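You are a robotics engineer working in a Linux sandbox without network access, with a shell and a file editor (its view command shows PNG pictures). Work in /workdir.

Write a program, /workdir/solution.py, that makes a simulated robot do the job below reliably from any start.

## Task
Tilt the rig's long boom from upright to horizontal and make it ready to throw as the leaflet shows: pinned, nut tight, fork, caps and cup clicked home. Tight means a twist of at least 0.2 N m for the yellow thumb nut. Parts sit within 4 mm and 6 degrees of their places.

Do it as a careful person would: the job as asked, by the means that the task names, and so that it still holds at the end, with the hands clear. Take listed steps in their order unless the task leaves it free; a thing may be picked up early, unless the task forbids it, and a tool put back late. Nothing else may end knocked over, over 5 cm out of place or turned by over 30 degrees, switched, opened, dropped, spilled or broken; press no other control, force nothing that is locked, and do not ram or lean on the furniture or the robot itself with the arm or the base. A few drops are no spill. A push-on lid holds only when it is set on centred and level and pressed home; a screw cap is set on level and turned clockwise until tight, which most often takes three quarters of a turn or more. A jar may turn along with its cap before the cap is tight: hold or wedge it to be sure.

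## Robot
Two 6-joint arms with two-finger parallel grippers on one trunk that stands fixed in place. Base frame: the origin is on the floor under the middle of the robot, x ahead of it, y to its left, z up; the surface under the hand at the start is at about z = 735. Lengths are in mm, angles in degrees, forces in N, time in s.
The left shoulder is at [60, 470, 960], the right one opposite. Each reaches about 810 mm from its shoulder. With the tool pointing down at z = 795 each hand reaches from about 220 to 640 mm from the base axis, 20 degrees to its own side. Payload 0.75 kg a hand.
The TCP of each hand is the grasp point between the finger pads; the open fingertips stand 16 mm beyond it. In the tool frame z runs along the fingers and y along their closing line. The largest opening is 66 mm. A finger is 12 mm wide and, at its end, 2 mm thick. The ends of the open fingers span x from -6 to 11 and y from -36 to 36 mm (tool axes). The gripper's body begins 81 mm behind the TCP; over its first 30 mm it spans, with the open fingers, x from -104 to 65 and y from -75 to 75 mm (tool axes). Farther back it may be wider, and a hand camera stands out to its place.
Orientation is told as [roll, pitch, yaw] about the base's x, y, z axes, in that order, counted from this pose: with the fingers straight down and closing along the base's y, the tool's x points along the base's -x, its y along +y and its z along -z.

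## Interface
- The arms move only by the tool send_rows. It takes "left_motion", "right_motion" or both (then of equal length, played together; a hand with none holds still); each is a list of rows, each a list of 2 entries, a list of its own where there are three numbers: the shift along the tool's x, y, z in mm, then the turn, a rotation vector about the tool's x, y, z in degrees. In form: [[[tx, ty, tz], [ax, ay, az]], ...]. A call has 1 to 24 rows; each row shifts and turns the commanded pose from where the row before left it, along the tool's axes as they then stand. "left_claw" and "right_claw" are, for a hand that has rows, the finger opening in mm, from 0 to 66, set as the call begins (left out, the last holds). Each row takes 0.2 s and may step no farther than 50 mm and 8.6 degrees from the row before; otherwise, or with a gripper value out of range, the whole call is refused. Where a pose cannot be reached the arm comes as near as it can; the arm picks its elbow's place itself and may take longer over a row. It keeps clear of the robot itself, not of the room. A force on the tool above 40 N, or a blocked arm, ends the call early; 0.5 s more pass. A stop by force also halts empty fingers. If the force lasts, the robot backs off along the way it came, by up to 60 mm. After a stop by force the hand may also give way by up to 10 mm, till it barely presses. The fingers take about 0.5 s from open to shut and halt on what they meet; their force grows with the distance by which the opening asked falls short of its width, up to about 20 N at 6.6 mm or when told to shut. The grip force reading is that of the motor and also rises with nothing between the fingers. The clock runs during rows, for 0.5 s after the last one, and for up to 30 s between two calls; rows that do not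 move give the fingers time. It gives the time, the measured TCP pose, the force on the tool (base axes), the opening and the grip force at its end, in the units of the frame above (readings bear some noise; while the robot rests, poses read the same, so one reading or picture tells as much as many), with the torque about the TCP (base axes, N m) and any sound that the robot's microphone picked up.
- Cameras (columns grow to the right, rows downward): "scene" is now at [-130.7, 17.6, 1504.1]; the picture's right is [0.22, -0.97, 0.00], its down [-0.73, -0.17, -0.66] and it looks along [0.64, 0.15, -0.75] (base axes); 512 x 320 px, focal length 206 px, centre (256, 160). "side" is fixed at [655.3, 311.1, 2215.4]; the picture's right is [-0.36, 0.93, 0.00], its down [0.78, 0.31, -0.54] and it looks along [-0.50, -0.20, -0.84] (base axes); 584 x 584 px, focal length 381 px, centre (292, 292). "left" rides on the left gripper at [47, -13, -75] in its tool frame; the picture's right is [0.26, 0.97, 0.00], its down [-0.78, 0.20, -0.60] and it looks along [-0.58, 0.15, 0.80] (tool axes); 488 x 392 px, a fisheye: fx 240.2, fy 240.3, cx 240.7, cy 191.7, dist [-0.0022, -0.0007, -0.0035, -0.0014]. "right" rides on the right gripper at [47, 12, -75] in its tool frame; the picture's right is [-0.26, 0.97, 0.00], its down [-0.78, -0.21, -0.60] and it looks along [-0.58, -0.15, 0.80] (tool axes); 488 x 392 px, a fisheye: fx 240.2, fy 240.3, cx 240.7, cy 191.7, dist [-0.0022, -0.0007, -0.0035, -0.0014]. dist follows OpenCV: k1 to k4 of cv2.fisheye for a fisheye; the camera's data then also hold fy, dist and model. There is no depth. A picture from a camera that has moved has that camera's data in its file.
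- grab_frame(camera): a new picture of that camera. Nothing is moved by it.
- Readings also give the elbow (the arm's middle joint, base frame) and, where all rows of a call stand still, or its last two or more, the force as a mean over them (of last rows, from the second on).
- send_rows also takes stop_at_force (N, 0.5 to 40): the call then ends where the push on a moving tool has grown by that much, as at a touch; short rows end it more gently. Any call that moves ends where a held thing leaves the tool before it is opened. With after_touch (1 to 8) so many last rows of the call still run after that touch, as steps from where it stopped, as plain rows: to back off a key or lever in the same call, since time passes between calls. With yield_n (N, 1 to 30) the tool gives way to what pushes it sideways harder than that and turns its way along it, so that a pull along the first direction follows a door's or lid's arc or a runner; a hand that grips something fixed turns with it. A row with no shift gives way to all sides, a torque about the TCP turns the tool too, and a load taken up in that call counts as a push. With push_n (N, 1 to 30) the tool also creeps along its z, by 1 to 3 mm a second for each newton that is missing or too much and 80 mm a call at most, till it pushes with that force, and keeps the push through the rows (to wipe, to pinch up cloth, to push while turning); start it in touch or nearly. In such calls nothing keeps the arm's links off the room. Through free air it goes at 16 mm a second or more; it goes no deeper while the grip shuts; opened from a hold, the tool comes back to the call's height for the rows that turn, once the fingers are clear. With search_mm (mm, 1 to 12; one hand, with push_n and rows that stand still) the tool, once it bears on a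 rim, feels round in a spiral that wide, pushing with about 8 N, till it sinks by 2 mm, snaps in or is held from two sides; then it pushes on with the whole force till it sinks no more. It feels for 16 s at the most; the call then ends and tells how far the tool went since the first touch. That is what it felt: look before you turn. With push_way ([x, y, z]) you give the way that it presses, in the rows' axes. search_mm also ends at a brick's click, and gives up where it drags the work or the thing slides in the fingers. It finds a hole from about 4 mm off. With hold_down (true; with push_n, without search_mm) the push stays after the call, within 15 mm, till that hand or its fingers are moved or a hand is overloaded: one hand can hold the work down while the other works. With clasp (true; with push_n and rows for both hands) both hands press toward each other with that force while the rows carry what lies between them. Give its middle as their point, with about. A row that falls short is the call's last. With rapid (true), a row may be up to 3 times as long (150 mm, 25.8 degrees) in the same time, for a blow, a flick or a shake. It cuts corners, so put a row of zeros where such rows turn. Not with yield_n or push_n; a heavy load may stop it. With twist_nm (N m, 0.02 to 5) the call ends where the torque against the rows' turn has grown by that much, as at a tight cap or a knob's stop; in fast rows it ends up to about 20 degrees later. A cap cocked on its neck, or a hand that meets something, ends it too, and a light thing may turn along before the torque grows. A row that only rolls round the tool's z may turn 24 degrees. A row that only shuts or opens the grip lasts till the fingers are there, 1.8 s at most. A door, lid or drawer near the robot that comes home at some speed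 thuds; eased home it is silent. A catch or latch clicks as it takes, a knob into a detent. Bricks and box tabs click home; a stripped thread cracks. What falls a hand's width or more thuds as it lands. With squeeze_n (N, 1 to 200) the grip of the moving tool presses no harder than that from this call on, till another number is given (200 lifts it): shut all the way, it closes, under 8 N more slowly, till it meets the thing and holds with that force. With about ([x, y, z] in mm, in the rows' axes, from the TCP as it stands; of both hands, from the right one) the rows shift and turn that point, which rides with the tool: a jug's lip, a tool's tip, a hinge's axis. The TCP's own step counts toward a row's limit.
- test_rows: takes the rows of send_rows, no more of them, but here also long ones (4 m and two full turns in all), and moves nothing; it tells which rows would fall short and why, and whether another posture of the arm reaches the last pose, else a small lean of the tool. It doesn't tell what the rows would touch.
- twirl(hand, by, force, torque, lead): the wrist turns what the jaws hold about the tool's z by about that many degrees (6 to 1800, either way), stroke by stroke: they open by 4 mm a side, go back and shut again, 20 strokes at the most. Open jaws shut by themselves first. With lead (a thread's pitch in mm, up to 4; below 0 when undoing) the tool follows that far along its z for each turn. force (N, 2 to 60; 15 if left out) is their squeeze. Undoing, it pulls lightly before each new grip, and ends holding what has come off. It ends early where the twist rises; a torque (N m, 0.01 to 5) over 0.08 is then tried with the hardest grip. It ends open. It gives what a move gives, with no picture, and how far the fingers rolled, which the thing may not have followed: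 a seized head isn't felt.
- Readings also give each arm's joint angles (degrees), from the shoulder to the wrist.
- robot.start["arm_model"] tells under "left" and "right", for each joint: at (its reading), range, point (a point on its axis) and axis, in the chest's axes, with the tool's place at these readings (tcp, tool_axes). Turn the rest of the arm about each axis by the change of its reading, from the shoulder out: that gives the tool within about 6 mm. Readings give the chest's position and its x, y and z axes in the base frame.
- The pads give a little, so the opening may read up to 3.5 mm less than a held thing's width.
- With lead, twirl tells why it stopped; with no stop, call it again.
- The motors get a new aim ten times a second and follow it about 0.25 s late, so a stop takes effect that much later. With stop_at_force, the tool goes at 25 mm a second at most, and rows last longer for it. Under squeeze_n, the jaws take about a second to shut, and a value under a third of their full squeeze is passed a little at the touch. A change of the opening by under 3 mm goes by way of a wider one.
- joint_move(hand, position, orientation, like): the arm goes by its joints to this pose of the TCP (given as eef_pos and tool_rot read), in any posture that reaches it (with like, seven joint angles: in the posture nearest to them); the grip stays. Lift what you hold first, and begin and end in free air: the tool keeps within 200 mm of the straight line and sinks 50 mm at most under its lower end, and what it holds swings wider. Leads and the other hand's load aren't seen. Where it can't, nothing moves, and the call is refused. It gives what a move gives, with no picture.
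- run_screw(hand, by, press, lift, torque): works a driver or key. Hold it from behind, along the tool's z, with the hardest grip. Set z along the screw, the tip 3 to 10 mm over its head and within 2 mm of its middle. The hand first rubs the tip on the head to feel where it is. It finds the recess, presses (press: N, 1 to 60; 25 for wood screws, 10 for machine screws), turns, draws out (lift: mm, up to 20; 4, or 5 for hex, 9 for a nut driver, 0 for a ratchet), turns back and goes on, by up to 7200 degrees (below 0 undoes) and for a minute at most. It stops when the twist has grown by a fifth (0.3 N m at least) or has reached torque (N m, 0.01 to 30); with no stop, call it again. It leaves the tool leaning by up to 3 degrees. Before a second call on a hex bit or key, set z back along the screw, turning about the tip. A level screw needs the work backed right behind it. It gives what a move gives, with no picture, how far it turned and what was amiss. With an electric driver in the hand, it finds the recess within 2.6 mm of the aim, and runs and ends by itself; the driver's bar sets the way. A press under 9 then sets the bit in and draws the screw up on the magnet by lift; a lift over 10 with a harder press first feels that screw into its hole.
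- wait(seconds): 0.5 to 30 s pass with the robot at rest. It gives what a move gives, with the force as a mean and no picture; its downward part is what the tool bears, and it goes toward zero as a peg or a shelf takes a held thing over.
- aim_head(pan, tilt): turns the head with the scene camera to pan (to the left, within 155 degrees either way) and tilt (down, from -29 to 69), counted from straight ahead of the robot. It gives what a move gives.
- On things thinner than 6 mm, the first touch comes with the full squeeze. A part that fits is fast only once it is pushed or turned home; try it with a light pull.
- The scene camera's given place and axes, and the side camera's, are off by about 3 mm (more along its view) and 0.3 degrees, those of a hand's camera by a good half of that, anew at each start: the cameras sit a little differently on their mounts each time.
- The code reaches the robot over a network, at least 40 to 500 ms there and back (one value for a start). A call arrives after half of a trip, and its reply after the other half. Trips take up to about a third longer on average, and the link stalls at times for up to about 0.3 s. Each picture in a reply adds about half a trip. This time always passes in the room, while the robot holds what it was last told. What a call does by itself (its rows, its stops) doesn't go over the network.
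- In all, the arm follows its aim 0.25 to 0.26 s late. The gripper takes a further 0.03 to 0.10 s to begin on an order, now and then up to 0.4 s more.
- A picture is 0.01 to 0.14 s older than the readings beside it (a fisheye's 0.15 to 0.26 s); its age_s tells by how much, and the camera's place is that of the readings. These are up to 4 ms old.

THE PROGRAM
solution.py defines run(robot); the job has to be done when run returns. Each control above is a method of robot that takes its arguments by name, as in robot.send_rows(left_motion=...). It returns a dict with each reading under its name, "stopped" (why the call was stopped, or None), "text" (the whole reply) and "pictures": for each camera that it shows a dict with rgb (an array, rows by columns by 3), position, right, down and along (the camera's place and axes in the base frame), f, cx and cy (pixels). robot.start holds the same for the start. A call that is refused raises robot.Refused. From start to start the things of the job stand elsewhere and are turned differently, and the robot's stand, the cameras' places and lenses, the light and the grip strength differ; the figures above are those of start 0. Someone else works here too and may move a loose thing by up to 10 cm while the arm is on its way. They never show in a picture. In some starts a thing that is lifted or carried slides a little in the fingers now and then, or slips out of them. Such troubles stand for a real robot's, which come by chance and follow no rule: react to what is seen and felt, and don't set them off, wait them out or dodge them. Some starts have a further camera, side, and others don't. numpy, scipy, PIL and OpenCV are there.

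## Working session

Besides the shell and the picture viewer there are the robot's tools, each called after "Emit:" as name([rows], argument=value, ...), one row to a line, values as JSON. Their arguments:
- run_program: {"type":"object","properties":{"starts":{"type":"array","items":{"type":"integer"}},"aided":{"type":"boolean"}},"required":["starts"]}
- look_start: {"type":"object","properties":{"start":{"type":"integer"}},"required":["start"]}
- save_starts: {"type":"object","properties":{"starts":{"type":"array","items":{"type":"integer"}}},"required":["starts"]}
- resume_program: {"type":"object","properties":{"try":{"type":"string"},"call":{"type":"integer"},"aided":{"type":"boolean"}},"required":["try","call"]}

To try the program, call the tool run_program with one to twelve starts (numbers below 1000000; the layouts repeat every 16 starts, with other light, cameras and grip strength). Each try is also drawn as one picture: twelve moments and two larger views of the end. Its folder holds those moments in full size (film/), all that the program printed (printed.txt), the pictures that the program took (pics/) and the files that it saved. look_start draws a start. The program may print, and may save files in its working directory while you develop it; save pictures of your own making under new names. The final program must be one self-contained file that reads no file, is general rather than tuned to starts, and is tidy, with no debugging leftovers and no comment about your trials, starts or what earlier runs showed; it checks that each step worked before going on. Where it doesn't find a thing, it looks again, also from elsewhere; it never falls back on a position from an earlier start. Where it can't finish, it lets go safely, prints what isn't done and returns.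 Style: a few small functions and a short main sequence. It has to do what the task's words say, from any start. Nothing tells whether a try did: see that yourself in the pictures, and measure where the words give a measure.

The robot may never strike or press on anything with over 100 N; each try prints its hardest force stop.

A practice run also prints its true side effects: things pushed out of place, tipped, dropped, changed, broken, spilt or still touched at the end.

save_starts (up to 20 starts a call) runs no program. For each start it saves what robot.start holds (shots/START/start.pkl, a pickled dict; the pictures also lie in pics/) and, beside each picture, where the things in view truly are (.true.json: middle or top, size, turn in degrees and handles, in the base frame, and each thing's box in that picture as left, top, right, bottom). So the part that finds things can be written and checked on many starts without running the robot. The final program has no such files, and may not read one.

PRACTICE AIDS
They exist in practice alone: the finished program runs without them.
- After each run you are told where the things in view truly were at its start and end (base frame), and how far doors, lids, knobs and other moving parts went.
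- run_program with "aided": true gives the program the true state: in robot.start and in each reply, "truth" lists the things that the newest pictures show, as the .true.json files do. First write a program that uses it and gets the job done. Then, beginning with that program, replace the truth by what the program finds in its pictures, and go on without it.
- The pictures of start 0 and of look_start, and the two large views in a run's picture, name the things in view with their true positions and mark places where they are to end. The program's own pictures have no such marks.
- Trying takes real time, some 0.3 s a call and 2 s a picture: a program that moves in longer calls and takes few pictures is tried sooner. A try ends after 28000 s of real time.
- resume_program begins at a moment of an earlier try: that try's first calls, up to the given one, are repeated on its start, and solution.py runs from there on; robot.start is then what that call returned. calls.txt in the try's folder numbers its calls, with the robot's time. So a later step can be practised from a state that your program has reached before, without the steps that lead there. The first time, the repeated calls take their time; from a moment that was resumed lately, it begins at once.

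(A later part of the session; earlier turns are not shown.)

```bash
cd /workdir/w/src; cat d_arm.py e_world.py
```

```text
from c_vision import *


# ---------------------------------------------------------------- the arms

LOW, HIGH = np.array([-120, -100, 17, -166, 13, -166]), np.array([120, 67, 168, 166, 122, 166])
STIFFNESS = np.array([43, 265, 227, 10, 37, 10.4])
STICK = np.array([0.12, 1.1, 0.45, 0.15, 0.18, 0.15])  # how far a joint's command leads before it moves
UPPER, CRANK, FORE, HAND = 300.0, 59.55, 300.0, 199.7
DOWN = np.diag([-1.0, 1.0, -1.0])
# The spread of an arm's errors: joint offsets, its base, the camera's mount, and what is left at one posture.
ERRORS = np.array([0.5, 0.5, 0.5, 2.4, 2, 2.6, 7, 7, 4, 0.35, 0.35, 1, 1.5, 1.5, 2.5, 0.18, 0.18, 0.18, 0.5, 0.5, 0.5, 0.15, 0.15, 0.15])


def spin(k, angles):
    """Turns about axis k, one for each angle."""
    c, s = np.cos(np.asarray(angles) * RAD), np.sin(np.asarray(angles) * RAD)
    R, i, j = np.zeros(c.shape + (3, 3)), (k + 1) % 3, (k + 2) % 3
    R[..., k, k], R[..., i, i], R[..., j, j], R[..., j, i], R[..., i, j] = 1, c, c, s, -s
    return R


def chain(shoulder, a):
    """The tool's pose at these joint angles, and a point on each joint's axis with its direction."""
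    about_z, about_y = spin(2, a), spin(1, a)
    upper = about_z[0] @ about_y[1]
    fore = upper @ about_y[2] @ about_z[3]
    R = fore @ about_y[4] @ about_z[5]
    elbow = shoulder + upper @ (CRANK, 0, UPPER)
    wrist = elbow + fore[:, 2] * FORE
    return (pose(wrist + R[:, 2] * HAND, R), np.array([shoulder, shoulder, elbow, wrist, wrist, wrist]),
            np.array([Z, upper[:, 1], upper[:, 1], fore[:, 2], fore[:, 1], R[:, 2]]))


def solve(shoulder, T):
    """The joint angles for one tool pose or many, elbow up and wrist unflipped; nan beyond the reach."""
    w = T[..., :3, 3] - T[..., :3, 2] * HAND - shoulder
    out, upper, crank = np.hypot(w[..., 0], w[..., 1]), np.hypot(UPPER, CRANK), np.arctan2(CRANK, UPPER)
    cosine = (out ** 2 + w[..., 2] ** 2 - upper ** 2 - FORE ** 2) / (2 * upper * FORE)
    bend = np.arccos(np.where(np.abs(cosine) < 1, cosine, np.nan))
    lift = np.arctan2(out, w[..., 2]) - np.arctan2(FORE * np.sin(bend), upper + FORE * np.cos(bend))
    waist = np.arctan2(w[..., 1], w[..., 0])
    M = np.swapaxes(spin(2, waist / RAD) @ spin(1, (lift + bend) / RAD), -1, -2) @ T[..., :3, :3]
    return np.stack([waist, lift - crank, bend + crank, np.arctan2(M[..., 1, 2], M[..., 0, 2]),
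                     np.arccos(np.clip(M[..., 2, 2], -1, 1)), np.arctan2(M[..., 2, 1], -M[..., 2, 0])], axis=-1) / RAD


def strain(a):
    """How awkward postures are; infinite outside the joints' ranges."""
    over = np.maximum([0, 0, 56, 0, 35, 0] - a, 0) * [0, 0, 1 / 16, 0, 1 / 14, 0]
    over += np.maximum(np.abs(a) - [80, 60, 150, 70, 110, 130], 0) / [30, 30, 20, 80, 20, 40]
    return np.where(np.all((a > LOW) & (a < HIGH), axis=-1), np.sum(over ** 2, axis=-1), np.inf)


class Trouble(Exception):
    """A step did not go as it should."""


class Arm:
    """An arm with its camera. It learns how its readings differ from the truth, and makes up for its joints' friction."""

    def __init__(self, robot, side):
        self.robot, self.side, self.sign = robot, side, -1 if side == "left" else 1
        self.shoulder = np.array([60, -470.0 * self.sign, 960])
        self.error, self.doubt = np.zeros(24), np.diag(ERRORS ** 2)
        self.way, self.trim, self.load = np.zeros(6), np.zeros((3, 6)), 0.0
        self.a = self.command = solve(self.shoulder, self.reported(robot.start))
        self.held, self.hold, self.in_hand, self.gripped = None, None, None, None
        self.sightings, self.snaps, self.pops, self.adrift = 0, 0, 0, True
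        self.body = Thing("hand", hand_shape(self.sign, 0))
        self.read(robot.start)
        self.view = View(robot.start["pictures"][side])
        self.mount = inv(self.reported(robot.start)) @ self.view.pose
        self.home = solve(self.shoulder, pose((270, -500 * self.sign, 1010), DOWN))

    def reported(self, reply):
        turned = Rotation.from_euler("xyz", reply[self.side + "_tool_rot"], degrees=True)
        return pose(reply[self.side + "_eef_pos"], turned.as_matrix() @ DOWN)

    def read(self, reply):
        self.reply, self.opening = reply, reply[self.side + "_opening"]
        heard = " ".join(line for line in reply["text"].splitlines() if line.startswith("heard"))
        self.snaps, self.pops = self.snaps + heard.count("snap"), self.pops + heard.count("pop")
        a, kept = solve(self.shoulder, self.reported(reply)), np.ones(24)
        kept[18:] = np.exp(-np.linalg.norm(a - self.a) / 40)
        self.a, self.error = a, self.error * kept
        self.doubt = self.doubt * np.outer(kept, kept) + np.diag((1 - kept ** 2) * ERRORS ** 2)

    def call(self, control, **options):
        try:
            self.read(getattr(self.robot, control)(**options))
        except self.robot.Refused as refusal:
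            raise Trouble(f"the {self.side} arm refused: {refusal}") from refusal

    def base(self, error):
        return shift(450, 0, TABLE) @ twist(error[6:12]) @ shift(-450, 0, -TABLE)

    def tool(self, a=None, error=None):
        """Where the tool truly is at these readings."""
        a, error = self.a if a is None else a, self.error if error is None else error
        return self.base(error) @ chain(self.shoulder, a + error[:6])[0] @ twist(error[18:])

    def lens(self, error=None):
        """The camera's pose in the tool's frame."""
        return self.mount @ twist((self.error if error is None else error)[12:18])

    def angles(self, T):
        """The readings at which the tool truly has this pose, or these poses."""
        return solve(self.shoulder, inv(self.base(self.error)) @ T @ inv(twist(self.error[18:]))) - self.error[:6]

    def learn(self, camera, terms, search, extra=()):
        """Fit the pose camera(error), and further unknowns with these spreads, to a picture; take the result into the errors.

        terms(pose) gives the fit's terms and search(spread) its starts. Returns the amount of edges found and the further unknowns.
        """
        guess = camera(self.error)
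        H = slope(lambda error: small_twist(inv(guess) @ camera(error)), self.error)
        spread = H @ self.doubt @ H.T
        weight = np.linalg.inv(block_diag(spread, *np.square(extra)))
        fits = [fit(terms(lambda x: guess @ twist(x)), weight, start, reaches) for start, reaches in search(spread)]
        x, told, share, amount = max(fits, key=lambda f: f[2] * f[3] - 0.5 * f[0] @ weight @ f[0], default=(0, 0, 0, 0))
        if share < 0.5 or amount < 40 or x @ weight @ x > 60:
            return 0.0, np.zeros(len(extra))
        gain = self.doubt @ H.T @ weight[:6, :6]
        self.error = self.error + gain @ x[:6]
        self.doubt = self.doubt - gain @ (spread - np.linalg.inv(told + weight)[:6, :6]) @ gain.T
        for _ in range(2):
            self.error = self.error + np.diag(ERRORS ** 2) @ H.T @ np.linalg.solve(
                H @ np.diag(ERRORS ** 2) @ H.T, small_twist(inv(camera(self.error)) @ guess @ twist(x)))
        return share * amount, x[6:]

    def learn_mount(self):
        """Find by the fingers' edges how the camera sits on the hand."""
        edges = finger_edges(self.opening)
        self.learn(self.lens, lambda lens: [(self.view, edges, lambda x: inv(lens(x)), lambda x: [])],
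                   lambda spread: [(np.zeros(6), (14, 8, 5, 3, 2))])
        self.aimed()

    def photo(self):
        """A picture taken at rest."""
        for _ in range(5):
            before = self.a
            self.call("wait", seconds=0.5)
            if np.abs(self.a - before).max() < 0.15:
                break
        self.view = View(self.robot.grab_frame(camera=self.side)["pictures"][self.side])
        return self.aimed()

    def aimed(self):
        """The last picture, with the camera's pose and the hand's parts as they are now believed."""
        self.view.pose, back = self.tool() @ self.lens(), inv(self.lens())
        self.view.fingers = [(finger_shape(round(self.opening)), back, 1.0)]
        if self.held:
            self.view.fingers.append((self.held.shape, back @ self.in_hand, 1.0))
        return self.view

    def bend(self, a, force):
        """How far the joints give under a force at the fingertips."""
        T, points, axes = chain(self.shoulder, a)
        return np.cross(axes, carry(T, (PAD, 0, 12)) - points) @ force / 1000 / STIFFNESS / RAD

    def lead(self, a, force):
        """How far the command must lie ahead of the joints to carry the arm, overcome friction and push with this force."""
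        T, points, axes = chain(self.shoulder, a)
        elbow, wrist, tip = (np.vstack([points[2:4], T[:3, 3]]) - self.shoulder) @ np.cross(axes[1], Z) / 1000
        sag = self.bend(a, np.add(force, Z * 9.81 * self.load)) + [0, -2.05 * (0.89 * elbow + 0.75 * wrist + 0.35 * tip), -0.35, 0, 0, 0]
        friction = np.array([0.15, 0.36 + 0.5 * abs(sag[1]), 0.42, 0.12, 0.18, 0.15])
        return sag + self.way * friction + self.trim[self.way.astype(int), range(6)]

    def rows(self, commands):
        """Rows that lead through these commands, and the command after each row."""
        rows, reached, last = [], [], self.command
        for command in commands:
            step = untwist(inv(chain(self.shoulder, last)[0]) @ chain(self.shoulder, command)[0])
            parts = int(max(np.linalg.norm(step[:3]) / 46, np.linalg.norm(step[3:]) / 8.2)) + 1
            for a in np.linspace(last, command, parts + 1)[1:]:
                step = untwist(inv(chain(self.shoulder, last)[0]) @ chain(self.shoulder, a)[0]).round(4)
                rows.append([step[:3].tolist(), step[3:].tolist()])
                reached.append(last := a)
        return rows, reached

    def send(self, commands, claw=None, **options):
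        rows, reached = self.rows(commands)
        if claw is not None:
            options[self.side + "_claw"] = float(claw)
        for first in range(0, len(rows), 24):
            self.call("send_rows", **{self.side + "_motion": rows[first:first + 24]}, **options)
            self.command = reached[first:first + 24][-1]
            if self.reply["stopped"] or "out of reach" in self.reply["text"]:
                self.command, self.adrift = self.a, True
                raise Trouble(f"the {self.side} arm stopped: {self.reply['stopped'] or 'out of reach'}")

    def follow(self, path, step=40.0, force=(0, 0, 0), rest=0, **options):
        """Move through these postures, by at most step a row; the force grows along the way."""
        stations, ways, path = [], [], [self.a] + list(path)
        if np.isnan(path).any():
            raise Trouble(f"the {self.side} arm does not reach")
        for a, b in zip(path, path[1:]):
            self.way = np.where(np.abs(b - a) > 0.025, np.sign(b - a), self.way)
            move = untwist(inv(self.tool(a)) @ self.tool(b))
            parts = int(max(np.linalg.norm(move[:3]), 5.2 * np.linalg.norm(move[3:]), 4 * np.abs(b - a).max()) / step) + 1
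            stations += list(np.linspace(a, b, parts + 1)[1 if stations else 0:])
            ways += [self.way] * (len(stations) - len(ways))
        commands = []
        for a, self.way, share in zip(stations, ways, np.linspace(0, 1, len(stations))):
            commands.append(a + self.lead(a, np.multiply(force, share)))
        self.send(commands + commands[-1:] * rest, **options)

    def line(self, T, spacing=12.0):
        """Postures along the straight line to this pose."""
        now = self.tool()
        move = untwist(inv(now) @ T)
        shares = np.linspace(0, 1, int(np.linalg.norm(move[:3]) / spacing) + 2)[1:]
        path = self.angles(np.array([now @ twist(move * share) for share in shares]))
        if not np.all((path > LOW - 5) & (path < HIGH + 5)):
            raise Trouble(f"the {self.side} arm does not reach")
        return path

    def miss(self, T, point):
        """By how much a point of the tool has still to move for the tool to have this pose."""
        return carry(T, point) - carry(self.tool(), point)

    def anchor(self):
        """In free air, give the arm a command that is known exactly."""
        a, T = self.a, chain(self.shoulder, self.a)[0]
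        turned = Rotation.from_matrix(T[:3, :3] @ DOWN).as_euler("xyz", degrees=True)
        self.call("joint_move", hand=self.side, position=T[:3, 3].tolist(), orientation=turned.tolist(), like=self.reply[self.side + "_joint angles"])
        self.command, self.adrift = a, False

    def move(self, path, step=10.0, **options):
        """Follow a path in free air, and learn from where the joints come to rest."""
        start = self.a
        self.follow(path, step, rest=2, **options)
        slot, driven = (self.way.astype(int), range(6)), (path[-1] - start) * self.way > 0.3
        self.trim[slot] = np.clip(self.trim[slot] + 0.6 * driven * (path[-1] - self.a) * (not self.adrift), -1.5, 1.5)

    def nudge(self, point, d, way, wound):
        """Shift the command, without turning it, so that a point of the tool moves by d, above all across the way.

        wound tells how much of its lead each joint has taken up, from -1 to 1; its new value is returned.
        """
        (T, points, axes), aim, before = chain(self.shoulder, self.a), chain(self.shoulder, self.command)[0], self.a
        lever, rate = np.cross(axes, carry(T, point) - points) * RAD, slope(lambda t: solve(self.shoulder, moved(aim, t)), np.zeros(3))
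        best, rng = d, np.random.default_rng(0)
        for spread in (3, 1, 0.3):
            tried = np.vstack([best, best + rng.normal(size=(400, 3)) * spread])
            lead = wound * STICK + tried @ rate.T
            off = (lead - np.clip(lead, -STICK, STICK)) @ lever - d
            off -= 0.6 * np.outer(off @ way, way)
            best = tried[(np.sum(off ** 2, 1) + 0.01 * np.sum((tried - d) ** 2, 1)).argmin()]
        self.send([solve(self.shoulder, moved(aim, best))] * 2)
        went = self.a - before
        return np.where(np.abs(went) > 0.2, np.sign(went), np.clip(wound + (rate @ best - went) / STICK, -1, 1))

    def borne(self):
        """How hard the tool is pushed upward, friction in the joints included."""
        return self.reply[self.side + "_wrist_force"][2] + 9.81 * self.load

    def glide(self, T, point, way, stages, most=7.0):
        """Slide a point of the tool along its line to pose T, or till something clicks. Returns False if it is held back with the most force allowed.

        A stage tells how far short of T it ends, how near the line the point must be by then, and the longest step.
        """
        slack, waits, wound, snaps = 0.0, 0, 0.9 * self.way, self.snaps
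        for short, within, pace in stages:
            while self.snaps == snaps:
                miss = self.miss(T, point)
                ahead, aside = miss @ way - short, miss - way * (miss @ way)
                off, free = np.linalg.norm(aside), slack < max(most - 1, 6) and self.borne() < max(most - 2.5, 4.5)
                waiting = off > within + 0.3 * max(ahead, 0) and ahead > -1.5 and free and waits < 8
                if ahead < 0.5 and not waiting:
                    break
                if slack > (1.2 if self.borne() > most else 2 * most):
                    return False
                waits += waiting
                step = 0.3 if waiting else np.clip(0.6 * ahead, 1.5, pace)
                wound = self.nudge(point, way * step + aside * 0.8 * free * min(1, 3 / max(off, 0.1)), way, wound)
                gained = (miss - self.miss(T, point)) @ way
                slack = 0.0 if gained > max(0.6 * step, 0.3) else max(slack + step - max(gained, 0), 0)
        return True

    def press(self, point, way):
        """Push a point of the tool this way, harder and harder, till something clicks."""
        self.glide(moved(self.tool(), 8 * way), point, way, [(0, 3, 2.5)], 13)

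    def relax(self):
        """Stop pushing on what the tool touches."""
        self.way = np.zeros(6)
        aim = self.a + self.lead(self.a, np.zeros(3))
        self.send([(self.command + aim) / 2, aim, aim])

    def seek(self, way):
        """Feel round on a rim for the hole in it. Returns whether the held thing sank into that."""
        along = way @ chain(self.shoulder, self.command)[0][:3, :3]
        self.call("send_rows", **{self.side + "_motion": [[[0, 0, 0], [0, 0, 0]]] * 2}, push_n=3, push_way=along.tolist(), search_mm=4)
        self.command, self.adrift = self.a, True
        return self.reply["stopped"] is not None

    def withdraw(self, d):
        self.follow(self.line(moved(self.tool(), d)), 8, rest=2)

    def wring(self):
        """Wind the wrist on in small steps for as long as the held thing resists. Returns the greatest twist, in N m."""
        twists = []
        while len(twists) < 2 or (max(twists) > 0.12 and len(twists) < 9):
            self.send([self.command + [0, 0, 0, 0, 0, 3]] * 2)
            twists.append(-np.dot(self.reply[self.side + "_wrist_torque"], self.tool()[:3, 2]))
        return max(twists)

    def lost_hold(self):
        return self.opening < self.held.holds[1][self.hold] - 5
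from d_arm import *


# ---------------------------------------------------------------- what stands on the table

CLEAR = 0.15  # the merit of a clear sighting
CLICKING = ("fork", "cap", "cup")
PLAY = (-0.15, 1.05)  # the tilts between which the pinned boom can swing
PEG = (0, -135.5, 10.1)  # the foot of the cup's peg on the extension
THREAD = 6.5  # how far the nut screws down


class World:
    """The rig, its surroundings and the parts, as far as they have been found."""

    def __init__(self, arms):
        self.rig, self.boom = Thing("rig", rig_shape()), boom()
        self.holder, self.leaflet = Thing("holder", holder_shape()), Thing("leaflet", leaflet_shape())
        self.stand = Thing("stand", Shape().box((120, 185), (-700, 700), (760, 835), drawn=False))
        self.stand.pose = SAME
        self.parts = kit()
        self.things = self.parts + [self.boom, self.rig, self.holder, self.leaflet, self.stand] + [arm.body for arm in arms]
        self.arms, self.rng = arms, np.random.default_rng(0)
        self.tilt, self.zone, self.range, self.tight = 55.0, None, 590.0, False

    def set_boom(self, tilt):
        tilt = np.clip(tilt, *PLAY) if self.parts[1].fixed else tilt
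        for part in self.parts[2:]:
            if part.fixed:
                part.pose = self.boom_at(tilt) @ inv(self.boom.pose) @ part.pose
        self.tilt, self.boom.pose = tilt, self.boom_at(tilt)

    def boom_at(self, tilt):
        return self.rig.pose @ shift(z=100) @ turn(X * -tilt)

    def seat(self, part):
        """A part's pose on the rig, the way it goes in, and how far it goes from first touch to home."""
        fork, _, extension, _, _, cup = self.parts[:6]
        k = sum(other.fixed for other in self.parts if other.name == part.name and other is not part)
        host, place, length = {
            "fork": (self.rig, (0, -100, 11), 11), "pin": (fork, (-26.4, 0, 100.4), 40), "extension": (self.boom, (0, -148, 5.9), 18.4),
            "cap": (self.boom, (0, -148 - 36 * k, 16), 8.3), "cup": (extension, PEG, 7.9), "ball": (cup, (0, 0, 40.6), 10),
            "disc": (self.boom, (0, 65, 9 + 11.9 * k), 48.2 - 11.9 * k), "nut": (self.boom, (0, 65, 44.7 + THREAD), 12.5 - THREAD)}[part.name]
        return host.pose @ pose(place), host.pose[:3, :3] @ (X if part.name == "pin" else -Z), length

    def foreseen(self, part):
        """The world as it will be when this part's turn comes."""
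        later, earlier = copy.copy(self), self.parts[:self.parts.index(part)]
        later.things = [copy.copy(thing) if thing is self.boom or thing in earlier else thing for thing in self.things]
        *later.parts, later.boom = later.things[:len(self.parts) + 1]
        later.set_boom(0)
        for other in later.parts[:len(earlier)]:
            if not other.fixed:
                other.pose, other.fixed = later.seat(other)[0], True
        return later

    def known(self, but=()):
        held = [arm.held for arm in self.arms]
        return [thing for thing in self.things if thing.pose is not None and thing not in but and thing not in held]

    def sure(self, but=()):
        return [thing for thing in self.known(but) if thing.fixed or thing.merit > 0.02]

    def taken(self, part, T):
        """Whether another part of its kind is at this pose already."""
        return any(other.name == part.name and np.linalg.norm(other.middle() - carry(T, part.shape.middle)) < part.shape.size
                   for other in self.known([part]))

    def loose(self):
        return [part for part in self.parts if not part.fixed and all(part is not arm.held for arm in self.arms)]

    def unsnapped(self):
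        """How many of the parts on the rig that click home have not been heard to, or have been heard to pop out."""
        return sum(part.fixed and part.name in CLICKING for part in self.parts) - sum(arm.snaps - arm.pops for arm in self.arms)

    def ceiling(self):
        """How high the table counts: as high as the fork while that has not been seen clearly."""
        return TABLE + max([0] + [100 for part in self.loose() if part.name == "fork" and part.merit < CLEAR])

    def blockers(self, camera, point, size, but=()):
        """The things that may hide what lies within size of a point, with their poses in the camera's frame."""
        eye, back = camera[:3, 3], inv(camera)
        sight = np.linspace(eye, point, 30)
        spare = size + np.linalg.norm(point - eye) / 58
        return [(thing.shape, back @ thing.pose, -0.3) for thing in self.sure(but)
                if thing.shape.gap(carry(inv(thing.pose), sight)).min() < spare]

    def gap(self, shape, T, but=(), enough=25.0, table=True):
        """How far a shape at pose T is from the table and the things on it."""
        least, middle = min(enough, (shape.points @ T[2, :3]).min() + T[2, 3] - TABLE if table else enough), carry(T, shape.middle)
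        for thing in self.known(but):
            if np.linalg.norm(thing.middle() - middle) < shape.size + thing.shape.size + least:
                least = min(least, apart(shape, thing.shape, inv(T) @ thing.pose, max(least, 0)))
        return least

    def room(self, arm, a, opening, but=(), enough=25.0, table=True):
        """How far the arm at this posture, with what it holds, is from everything else."""
        T, joints, hand = arm.tool(a), chain(arm.shoulder, a)[1], hand_shape(arm.sign, round(opening))
        least = self.gap(hand, T, but, enough, False)
        if table:
            least = min(least, (hand.points @ T[2, :3]).min() + T[2, 3] - self.ceiling())
        if arm.held and arm.held not in but:
            least = self.gap(arm.held.shape, T @ arm.in_hand, but, least, table)
        fore = np.linspace(joints[2], joints[3], 10)
        tall = [thing.shape.gap(carry(inv(thing.pose), fore)).min() - 38 for thing in self.known(but) if thing.shape.size > 100]
        return min([least] + tall)

    def ground(self, point):
        """The height of what bears a thing at this place."""
        on = [thing.shape.gap(carry(inv(thing.pose), [[*point[:2], TABLE + 4]]))[0] < 0
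              for thing in (self.rig, self.holder) if thing.pose is not None]
        return TABLE + 8 * any(on)

    def in_zone(self, points, margin=0.0):
        """Which points lie over the working part of the table."""
        return (points[..., :2] @ self.zone[:, :2].T + self.zone[:, 2]).max(axis=-1) < -margin


def clear(world, arm, path, opening, margin, grace):
    """Whether the arm keeps this margin along a path; for some stations near its ends, what the ends leave."""
    ends = [min(margin, world.room(arm, a, opening) - 2) for a in (path[0], path[-1])]
    stations = []
    for a, b in zip(path, path[1:]):
        stations += list(np.linspace(a, b, int(np.abs(b - a) @ [9, 9, 7, 3, 4, 2] / 16) + 2)[1:])
    for k in np.random.default_rng(0).permutation(len(stations)):
        need = min(margin, ends[0] + 2 * max(k - grace, 0), ends[1] + 2 * max(len(stations) - 1 - k - grace, 0))
        if world.room(arm, stations[k], opening, enough=need + 1) < need:
            return False
    return True


def route(world, arm, goal, opening):
    """Postures that lead to the goal through free air."""
    rng, start = np.random.default_rng(1), arm.a
    raised = [[a] + [arm.angles(moved(T, d)) for d in (Z * 50, Z * 110, Z * 180, (-70, 0, 50), (-110, 0, 130), -50 * T[:3, 2])]
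              for a, T in ((start, arm.tool()), (goal, arm.tool(goal)))]
    paths = [[start, a, b, goal] for a in raised[0] for b in raised[1]]
    for _ in range(150):
        a, b = (ends[rng.integers(7)] for ends in raised)
        paths.append([start, a, a + (b - a) * rng.random(6) + rng.normal(size=6) * [12, 14, 14, 15, 15, 15] - [0, 15, 0, 0, 0, 0], b, goal])
    paths = [np.array(path) for path in paths if np.all(np.isfinite(strain(np.array([a for a in path if a is not start]))))]
    paths.sort(key=lambda path: np.sum(np.linalg.norm(np.diff(path, axis=0) * [2, 2, 2, 1, 1, 0.7], axis=1)))
    for (margin, grace), path in itertools.product(((24, 0), (24, 7), (12, 7), (5, 12)), paths):
        path = path[np.r_[True, np.abs(np.diff(path, axis=0)).max(axis=1) > 0]]
        if len(path) > 1 and clear(world, arm, path, opening, margin, grace):
            return path[1:]
    raise Trouble(f"no free way for the {arm.side} arm")
```

```bash
cd /workdir/w/src; cat h_work.py
```

```text
from g_plan import *


# ---------------------------------------------------------------- handling a part

PADS = shift(PAD, 0, 11)
SLIDES = ((5, 0, 0), (-5, 0, 0), (0, 5, 0), (0, -5, 0), (0, 0, 10), (0, 0, -10))


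def nearest(poses, T):
    """That of the poses which is turned least from T."""
    return poses[np.einsum("nij,ij->n", poses[:, :3, :3], T[:3, :3]).argmax()]


def around(world, T):
    """The loose parts near a pose."""
    return [part for part in world.loose() if part.pose is not None and np.linalg.norm(part.middle() - T[:3, 3]) < part.shape.size + 90]


def reach_for(world, arm, part, hold, tool, spare=20):
    """Bring the open fingers round a part, looking on the way."""
    opening = min(part.holds[1][hold] + spare, 66)
    go(world, arm, arm.angles(tool @ shift(z=-50)), opening)
    for back in (22, 8):
        if part not in look(world, arm, around(world, tool), part) and not part.fixed:
            part.lose()
            raise Trouble(f"the {part.name} is not where it was")
        before, tool = tool, nearest(part.pose @ part.twins @ part.holds[0][hold], tool)
        if np.linalg.norm(untwist(inv(before) @ tool) / [8, 8, 8, 15, 15, 15]) > 1:
            raise Trouble(f"the {part.name} has moved")
        path = arm.line(tool @ shift(z=-back))
        if world.room(arm, arm.angles(tool), opening, [part], table=False) < -0.5:
            raise Trouble(f"there is no room round the {part.name}")
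        arm.move(path)
    arm.glide(tool, PADS[:3, 3], tool[:3, 2], [(0, 1.2, 3)])


def grip(arm, part, width):
    """Shut the fingers on a part."""
    arm.send([arm.command] * 5, claw=0)
    if not width - 5 < arm.opening < width + 3:
        let_go(arm, width + 12 - arm.opening)
        raise Trouble(f"the {part.name} is not between the fingers")


def let_go(arm, spare=12):
    """Open the fingers and draw them back."""
    arm.load = 0.0
    arm.relax()
    if arm.held:
        arm.held.pose, arm.held = arm.tool() @ arm.in_hand, None
    arm.send([arm.command] * 4, claw=np.clip(arm.opening + spare, 0, 66))
    arm.withdraw(-45 * arm.tool()[:3, 2])


def square(part, in_hand, hold):
    """The part's pose in the hand once the pads have centred it and lie flat on it."""
    twin = nearest(np.linalg.inv(part.twins @ part.holds[0][hold]), in_hand)
    x = untwist(inv(PADS) @ in_hand @ inv(twin) @ PADS)
    return PADS @ twist(x * [1, 0, 1, 0, 1, 0]) @ inv(PADS) @ twin


def feel(arm):
    """Find in the last picture how the held part sits between the fingers, where it may have slid."""
    view, back, shape = copy.copy(arm.view), inv(arm.lens()), arm.held.shape
    view.fingers = view.fingers[:1]
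    view.__dict__.pop("free", None)

    def fitted(start, spreads, reaches):
        place = lambda x: PADS @ twist(x) @ inv(PADS) @ start
        T = place(fit([(view, shape, lambda x: back @ place(x), lambda x: [])], spreads, reaches=reaches)[0])
        covered = view.outline(shape, view.pose @ back @ T) & view.free
        return judge(view, shape, view.pose @ back @ T, [])[2], np.sum(view.tint(shape.colour)[covered] - 0.5), T

    firm = fitted(arm.gripped, (1.2, 0.5, 1.2, 1.5, 2, 1.5), (8, 5, 3, 2))
    starts = [arm.in_hand] + [PADS @ twist([x, 0, z, 0, a, 0]) @ inv(PADS) @ arm.gripped for x, z, a in SLIDES]
    slid = [fitted(start, (4, 0.5, 4, 1.5, 8, 1.5), (10, 6, 3, 2)) for start in starts]
    likelier = [one for one in slid if one[0] > 1.25 * firm[0] + 3 and one[1] > firm[1]]
    arm.in_hand = max(likelier, key=lambda one: one[0] + one[1] / 30, default=firm)[2]
    arm.aimed()
    return firm, slid


def refit(world, arm, part, T, spreads):
    """The pose near T that a part on the rig has in the last picture, how well that bears it out, and the edges it explains."""
    view, back = arm.view, inv(arm.view.pose)
    blockers = world.blockers(view.pose, carry(T, part.shape.middle), part.shape.size, [part])
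    x = fit([(view, part.shape, lambda x: back @ T @ twist(x), lambda x: blockers)], spreads, reaches=(8, 5, 3, 2))[0]
    return (T @ twist(x), *judge(view, part.shape, T @ twist(x), blockers))


def pick(world, arm, part, hold, tool):
    reach_for(world, arm, part, hold, tool)
    grip(arm, part, part.holds[1][hold])
    arm.in_hand = arm.gripped = square(part, inv(arm.tool()) @ part.pose, hold)
    arm.held, arm.hold, arm.load = part, hold, part.mass
    arm.move(arm.line(moved(arm.tool(), Z * 30)))


def aim(arm, T, tool):
    """The pose of the tool, near this one, that gives the held part the pose T."""
    return nearest(T @ arm.held.twins @ inv(arm.in_hand), tool)


def set_down(world, arm, T, tool):
    """Lay the held part on the table at this pose."""
    part = arm.held
    go(world, arm, arm.angles(moved(aim(arm, T, tool), Z * 30)))
    look(world, arm, around(world, T))
    feel(arm)
    tool = aim(arm, T, tool)
    arm.move(arm.line(moved(tool, Z * 22)))
    arm.move(arm.line(moved(tool, Z * 8)))
    arm.glide(tool, PADS[:3, 3], -Z, [(-2, 3, 3)])
    let_go(arm)
    part.pose = T
    if part not in look(world, arm, [part], part):
        part.lose()


def put_aside(world, arm):
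    """Set the held part down on the nearest handy spot."""
    part, plans = arm.held, []
    for T in itertools.islice(bare_spots(world, part), 40):
        site = Site(world, arm, part, T, spare=12)
        plans.append((common_hold(part, [site], extra=np.where(np.arange(len(site.costs)) == arm.hold, 0, np.inf))[1], site))
    cost, site = min(plans, key=lambda plan: plan[0], default=(np.inf, None))
    if cost == np.inf:
        raise Trouble(f"there is no place for the {part.name}")
    set_down(world, arm, site.pose, site.tool(arm.hold))


def pass_on(world, part, plan):
    _, hold, start, goal = plan
    pick(world, start.arm, part, hold, start.tool(hold))
    set_down(world, start.arm, goal.pose, goal.tool(hold))


def find(world, part):
    survey(world, [part], part.last)
    if part.pose is not None:
        survey(world, [part], merit=0.45, looks=2)
    if part.pose is None:
        raise Trouble(f"the {part.name} is not to be seen")


def fetch(world, part):
    """Take a part in a hold that serves at its seat, by way of the table where need be. Returns the arm and the tool's pose there."""
    for moves in range(4):
        find(world, part)
        seats = seat_sites(world, part)
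        cost, hold, start, goal = direct(part, part.pose, seats)
        plan = relay(world, part, seats) if cost > 2.5 + moves else (np.inf,)
        if hold is not None and cost < plan[0] + 1:
            pick(world, start.arm, part, hold, start.tool(hold))
            return start.arm, goal.tool(hold)
        if plan[0] < np.inf:
            pass_on(world, part, plan)
        else:
            make_room(world, part)
    raise Trouble(f"there is no way to hold the {part.name}")


def make_room(world, part):
    """Move the nearest loose part away from this one."""
    for other in sorted(around(world, part.pose), key=lambda other: np.linalg.norm(other.middle() - part.middle()) - other.shape.size):
        plan = (np.inf,) if other is part else relay(world, other, seat_sites(world.foreseen(other), other))
        if plan[0] < np.inf:
            return pass_on(world, other, plan)
    raise Trouble(f"the {part.name} is out of reach")


# ---------------------------------------------------------------- fitting a part to the rig

def sight_extension(world, arm):
    """Find in the last picture how the extension lies within its play on the boom."""
    extension = world.parts[2]
    seat = world.seat(extension)[0]
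    seen = refit(world, arm, extension, seat, (0.7, 0.7, 1.5, 2, 1, 1.5))[0]
    level = seat @ turn(Z * untwist(inv(seat) @ seen)[5])
    extension.pose = moved(level, (carry(seen, PEG + 8 * Z) - carry(level, PEG + 8 * Z)) * [1, 1, 0])


def line_up(world, arm, tool):
    """Hold the part just before its seat, true to the way in and with the joints set going that way. Returns the tool's pose at home."""
    part = arm.held
    for tried in range(4):
        look(world, arm)
        feel(arm)
        if part.name == "cup":
            sight_extension(world, arm)
        seat, way, length = world.seat(part)
        tool = aim(arm, seat, tool)
        miss = arm.miss(tool, carry(arm.in_hand, part.nose))
        if tried and np.linalg.norm(untwist(inv(arm.tool()) @ tool)[3:]) < 1.3 + 0.3 * tried and np.linalg.norm(np.cross(miss, way)) < 2 + tried:
            break
        arm.move(arm.line(moved(tool, -way * (length + 22))))
        arm.move(arm.line(moved(tool, -way * (length + 10))))
    return tool


def lead_in(world, arm, tool):
    """Slide the lined-up part into its seat till it is home, or all but its click. Returns whether it got there."""
    part, snaps, (_, way, length) = arm.held, arm.snaps, world.seat(arm.held)
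    nose = carry(arm.in_hand, part.nose)
    if part.name == "ball":
        arm.glide(tool, nose, way, [(2.5, 1, 2)], 4)
        return arm.miss(tool, nose) @ way < 8
    if arm.glide(tool, nose, way, [(length + 1.5, 0.45, 3), (length - 3.5, 0.6, 1.5)]):
        miss, short = arm.miss(tool, nose), 2 if part.name in CLICKING else 0.8
        if arm.snaps > snaps or arm.glide(moved(tool, way * (miss @ way) - miss), nose, way, [(short, 3, 4)], 10 if part.name == "extension" else 7):
            return True
    if part.name in ("fork", "disc") and not arm.seek(way):
        return arm.snaps > snaps
    return arm.miss(tool, nose) @ way < (2.8 if part.name in ("fork", "pin", "extension", "disc") else 1.5)


def insert(world, arm, tool):
    """Bring the held part home in its seat. Where it meets the rim, draw back, look again and aim a little aside."""
    part, snaps, pops, (_, way, length) = arm.held, arm.snaps, arm.pops, world.seat(arm.held)
    for tried in range(9):
        aside = between(Z, way)[:3, :3] @ spin(2, 137.5 * tried) @ X * 0.55 * np.sqrt(tried)
        with contextlib.suppress(Trouble):
            tool = line_up(world, arm, tool)
            if lead_in(world, arm, moved(tool, aside)):
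                if part.name in CLICKING and arm.snaps == snaps:
                    arm.press(carry(arm.in_hand, part.nose), way)
                return
        if arm.snaps > snaps or arm.lost_hold():
            return
        arm.withdraw(-way * (length + 16 - arm.miss(tool, carry(arm.in_hand, part.nose)) @ way))
        arm.anchor()
        if arm.pops > pops or (part.name == "pin" and world.tilt > 0.9):
            break
    raise Trouble(f"the {part.name} does not go in")


def check(world, arm, part, least):
    """Look whether a part sits at its seat."""
    look(world, arm)
    _, quality, shown, _ = refit(world, arm, part, part.pose, (0.7, 0.7, 1, 2, 1, 1))
    if quality < least and shown > 0.3:
        part.lose()
        raise Trouble(f"the {part.name} is not on the rig")


def grip_on_rig(world, arm, part, width):
    try:
        grip(arm, part, width)
    except Trouble:
        if part in world.parts:
            check(world, arm, part, 0.4)
        raise


@contextlib.contextmanager
def holding(world, part, arms, lift=0.0):
    """For a while, one of these arms has something on the rig between its fingers, which have room to go down by lift."""
    sites = [Site(world, arm, part, part.pose, -lift * Z, 16) for arm in arms]
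    hold, _, site = min(((*common_hold(part, [site], 20, leanings(part)), site) for site in sites), key=lambda plan: plan[1])
    if hold is None:
        raise Trouble(f"the {part.name} on the rig is out of reach")
    reach_for(world, site.arm, part, hold, site.tool(hold), 16)
    grip_on_rig(world, site.arm, part, part.holds[1][hold])
    try:
        yield site.arm
    finally:
        let_go(site.arm, 16)


@contextlib.contextmanager
def staying(arm):
    """For a while, this arm stays where it is, and the other keeps clear of it."""
    arm.body.pose = arm.tool()
    try:
        yield
    finally:
        arm.body.pose = None


@contextlib.contextmanager
def clamped(world, arm):
    """For a while, the other arm clamps the inner cap to the boom: a push at the extension's far end would prise it off."""
    helper, clamp = world.arms[arm.sign < 0], joint()
    clamp.pose = world.boom.pose @ shift(0, -148, 12)
    arm.body.pose = arm.tool()
    try:
        with holding(world, clamp, [helper]):
            arm.body.pose = None
            helper.relax()
            with staying(helper):
                yield
    finally:
        with staying(arm):
            park(world, helper)


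def steadied(world, arm, part):
    return clamped(world, arm) if part.name == "cup" else contextlib.nullcontext()


# ---------------------------------------------------------------- the leaflet's steps

def mount(world, part):
    """Fetch a part and fit it. Its click, or else a look, tells that it is home."""
    arm, tool = fetch(world, part)
    snaps, (seat, way, length) = arm.snaps, world.seat(part)
    go(world, arm, arm.angles(moved(aim(arm, seat, tool), -way * (length + 20))))
    with steadied(world, arm, part):
        insert(world, arm, tool)
        lost = arm.lost_hold()
        arm.held, part.pose, part.fixed = None, world.seat(part)[0], True
        let_go(arm)
    if part.name in ("cap", "cup") or part is world.parts[8]:
        world.set_boom(PLAY[part.name == "disc"])
    if arm.snaps == snaps:
        check(world, arm, part, 0.7 if lost else 0.4)
    elif part.name == "cap":
        look(world, arm)
        sight_extension(world, arm)


def click_home(world):
    """Press the parts on the rig that should click, till none is missing."""
    for part in sorted(world.parts, key=lambda part: part.name != "cap"):
        if world.unsnapped() > 0 and part.fixed and part.name in CLICKING:
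            with holding(world, part, [site.arm for site in seat_sites(world, part)], 3) as arm, steadied(world, arm, part):
                arm.press(PADS[:3, 3], -Z)


def gauge_boom(world):
    """Look whether the boom is tilted as far as believed, and if not, how far."""
    arm = inspect(world, carry(world.rig.pose, world.rig.shape.points[::12] * [1, 1, 0] + 100 * Z), world.arms)
    back = inv(arm.view.pose)

    def explained(tilt):
        local = back @ world.boom_at(tilt)
        trace = Trace(arm.view, world.boom.shape, local, [(world.rig.shape, back @ world.rig.pose, 0)], 2)
        return (trace.share(local) - 0.3) * trace.weight.sum()

    tilt = max(np.arange(0, 60, 0.5), key=explained)
    if abs(tilt - world.tilt) > 1.5:
        world.set_boom(tilt)


def lower_boom(world):
    boom, plans = world.boom, []
    for arm in world.arms:
        sites = [Site(world, arm, boom, world.boom_at(tilt), 0 * Z) for tilt in np.linspace(world.tilt, 0, 4)]
        plans.append((*common_hold(boom, sites, 30), arm))
    hold, _, arm = min(plans, key=lambda plan: plan[1])
    if hold is None:
        raise Trouble("the boom is out of reach")
    reach_for(world, arm, boom, hold, boom.pose @ boom.holds[0][hold])
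    grip(arm, boom, boom.holds[1][hold])
    held, tilts = inv(boom.pose) @ arm.tool(), np.linspace(world.tilt, 0, 21)
    with contextlib.suppress(Trouble):
        for stretch in np.split(tilts[1:], 4):
            arm.follow([arm.angles(world.boom_at(tilt) @ held) for tilt in stretch], 10)
        arm.glide(moved(world.boom_at(0) @ held, -3 * Z), PADS[:3, 3], -Z, [(0, 3, 2)])
    world.set_boom(min(tilts, key=lambda tilt: np.linalg.norm(arm.miss(world.boom_at(tilt) @ held, PADS[:3, 3]))))
    let_go(arm, 18)
    gauge_boom(world)


def astride(arm, nut):
    """The tool's pose for turning the nut: on its axis, clear of the discs, with the wrist wound right back."""
    T = nut.pose @ shift(z=22.5) @ turn(X * 180)
    return arm.tool(np.r_[arm.angles(T)[:5], -150]) @ shift(x=-2)


def tighten(world):
    """Turn the nut down its thread, stroke by stroke, till in a fresh grip it resists with more than the twist asked for."""
    nut = world.parts[9]
    seat, way, _ = world.seat(nut)
    nut.pose = moved(seat, way * THREAD)
    arm = min(world.arms, key=lambda arm: strain(arm.angles(astride(arm, nut))))
    for _ in range(12):
        go(world, arm, arm.angles(moved(astride(arm, nut), -way * 32)), 42)
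        look(world, arm)
        tool = astride(arm, nut)
        for back in (19, 7):
            arm.move(arm.line(moved(tool, -way * back)))
        arm.glide(tool, PADS[:3, 3], way, [(0, 1.2, 3)])
        grip_on_rig(world, arm, nut, 25)
        with contextlib.suppress(Trouble):
            world.tight = arm.wring() > 0.26
            if not world.tight:
                arm.follow([np.r_[arm.a[:5], 150]], 40, 2 * way, twist_nm=0.35)
        arm.adrift = True
        let_go(arm, 16)
        if world.tight:
            return
    raise Trouble("the nut does not get tight")


def bring_forward(world, part):
    """Move a part to the front if the lowered boom would put it out of reach."""
    find(world, part)
    later = world.foreseen(part)
    seats = seat_sites(later, part)
    cost = direct(part, part.pose, seats)[0]
    if cost > 3:
        now, cost = relay(world, part, seats), min(cost - 1, relay(later, part, seats)[0])
        if now[0] + 1 < cost:
            pass_on(world, part, now)
        elif cost == np.inf:
            make_room(world, part)
            raise Trouble(f"the {part.name} was hemmed in")


def unfinished(world):
    """What is still to do, in the leaflet's order: a name, the step and its arguments."""
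    steps = [(not part.fixed, f"fit the {part.name}", mount, part) for part in world.parts]
    steps.insert(1, (world.tilt > 0.9 and not world.parts[1].fixed, "lower the boom", lower_boom))
    steps.insert(-1, (not world.tight, "tighten the nut", tighten))
    steps.insert(0, (world.unsnapped() > 0, "click every part home", click_home))
    return [tuple(step) for undone, *step in steps if undone]


def empty_hands(world):
    for arm in world.arms:
        if arm.held and arm.lost_hold():
            part = arm.held
            let_go(arm)
            part.lose()
        elif arm.held:
            put_aside(world, arm)


def attempt(world, step, *things):
    """Try a step, beginning with empty hands. Returns whether it went without a mishap."""
    try:
        empty_hands(world)
        step(world, *things)
    except (Trouble, ValueError, cv2.error) as trouble:
        print(f"Mishap: {trouble}.")
        return False
    return True


def stand_back(world):
    for arm in world.arms:
        park(world, arm)


def run(robot):
    try:
        world = begin(robot)
    except Trouble as trouble:
        print(f"Nothing is done: {trouble}.")
        return
    for part in world.parts[1:]:
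        any(attempt(world, bring_forward, part) for _ in range(3))
    tries = collections.Counter()
    while (steps := unfinished(world)) and tries[steps[0]] < 6:
        tries[steps[0]] += 1
        attempt(world, *steps[0][1:])
    any(attempt(world, stand_back) for _ in range(3))
    print("Not done: " + ", ".join(name for name, *_ in steps) + "." if steps else "The boom is ready to throw.")
```

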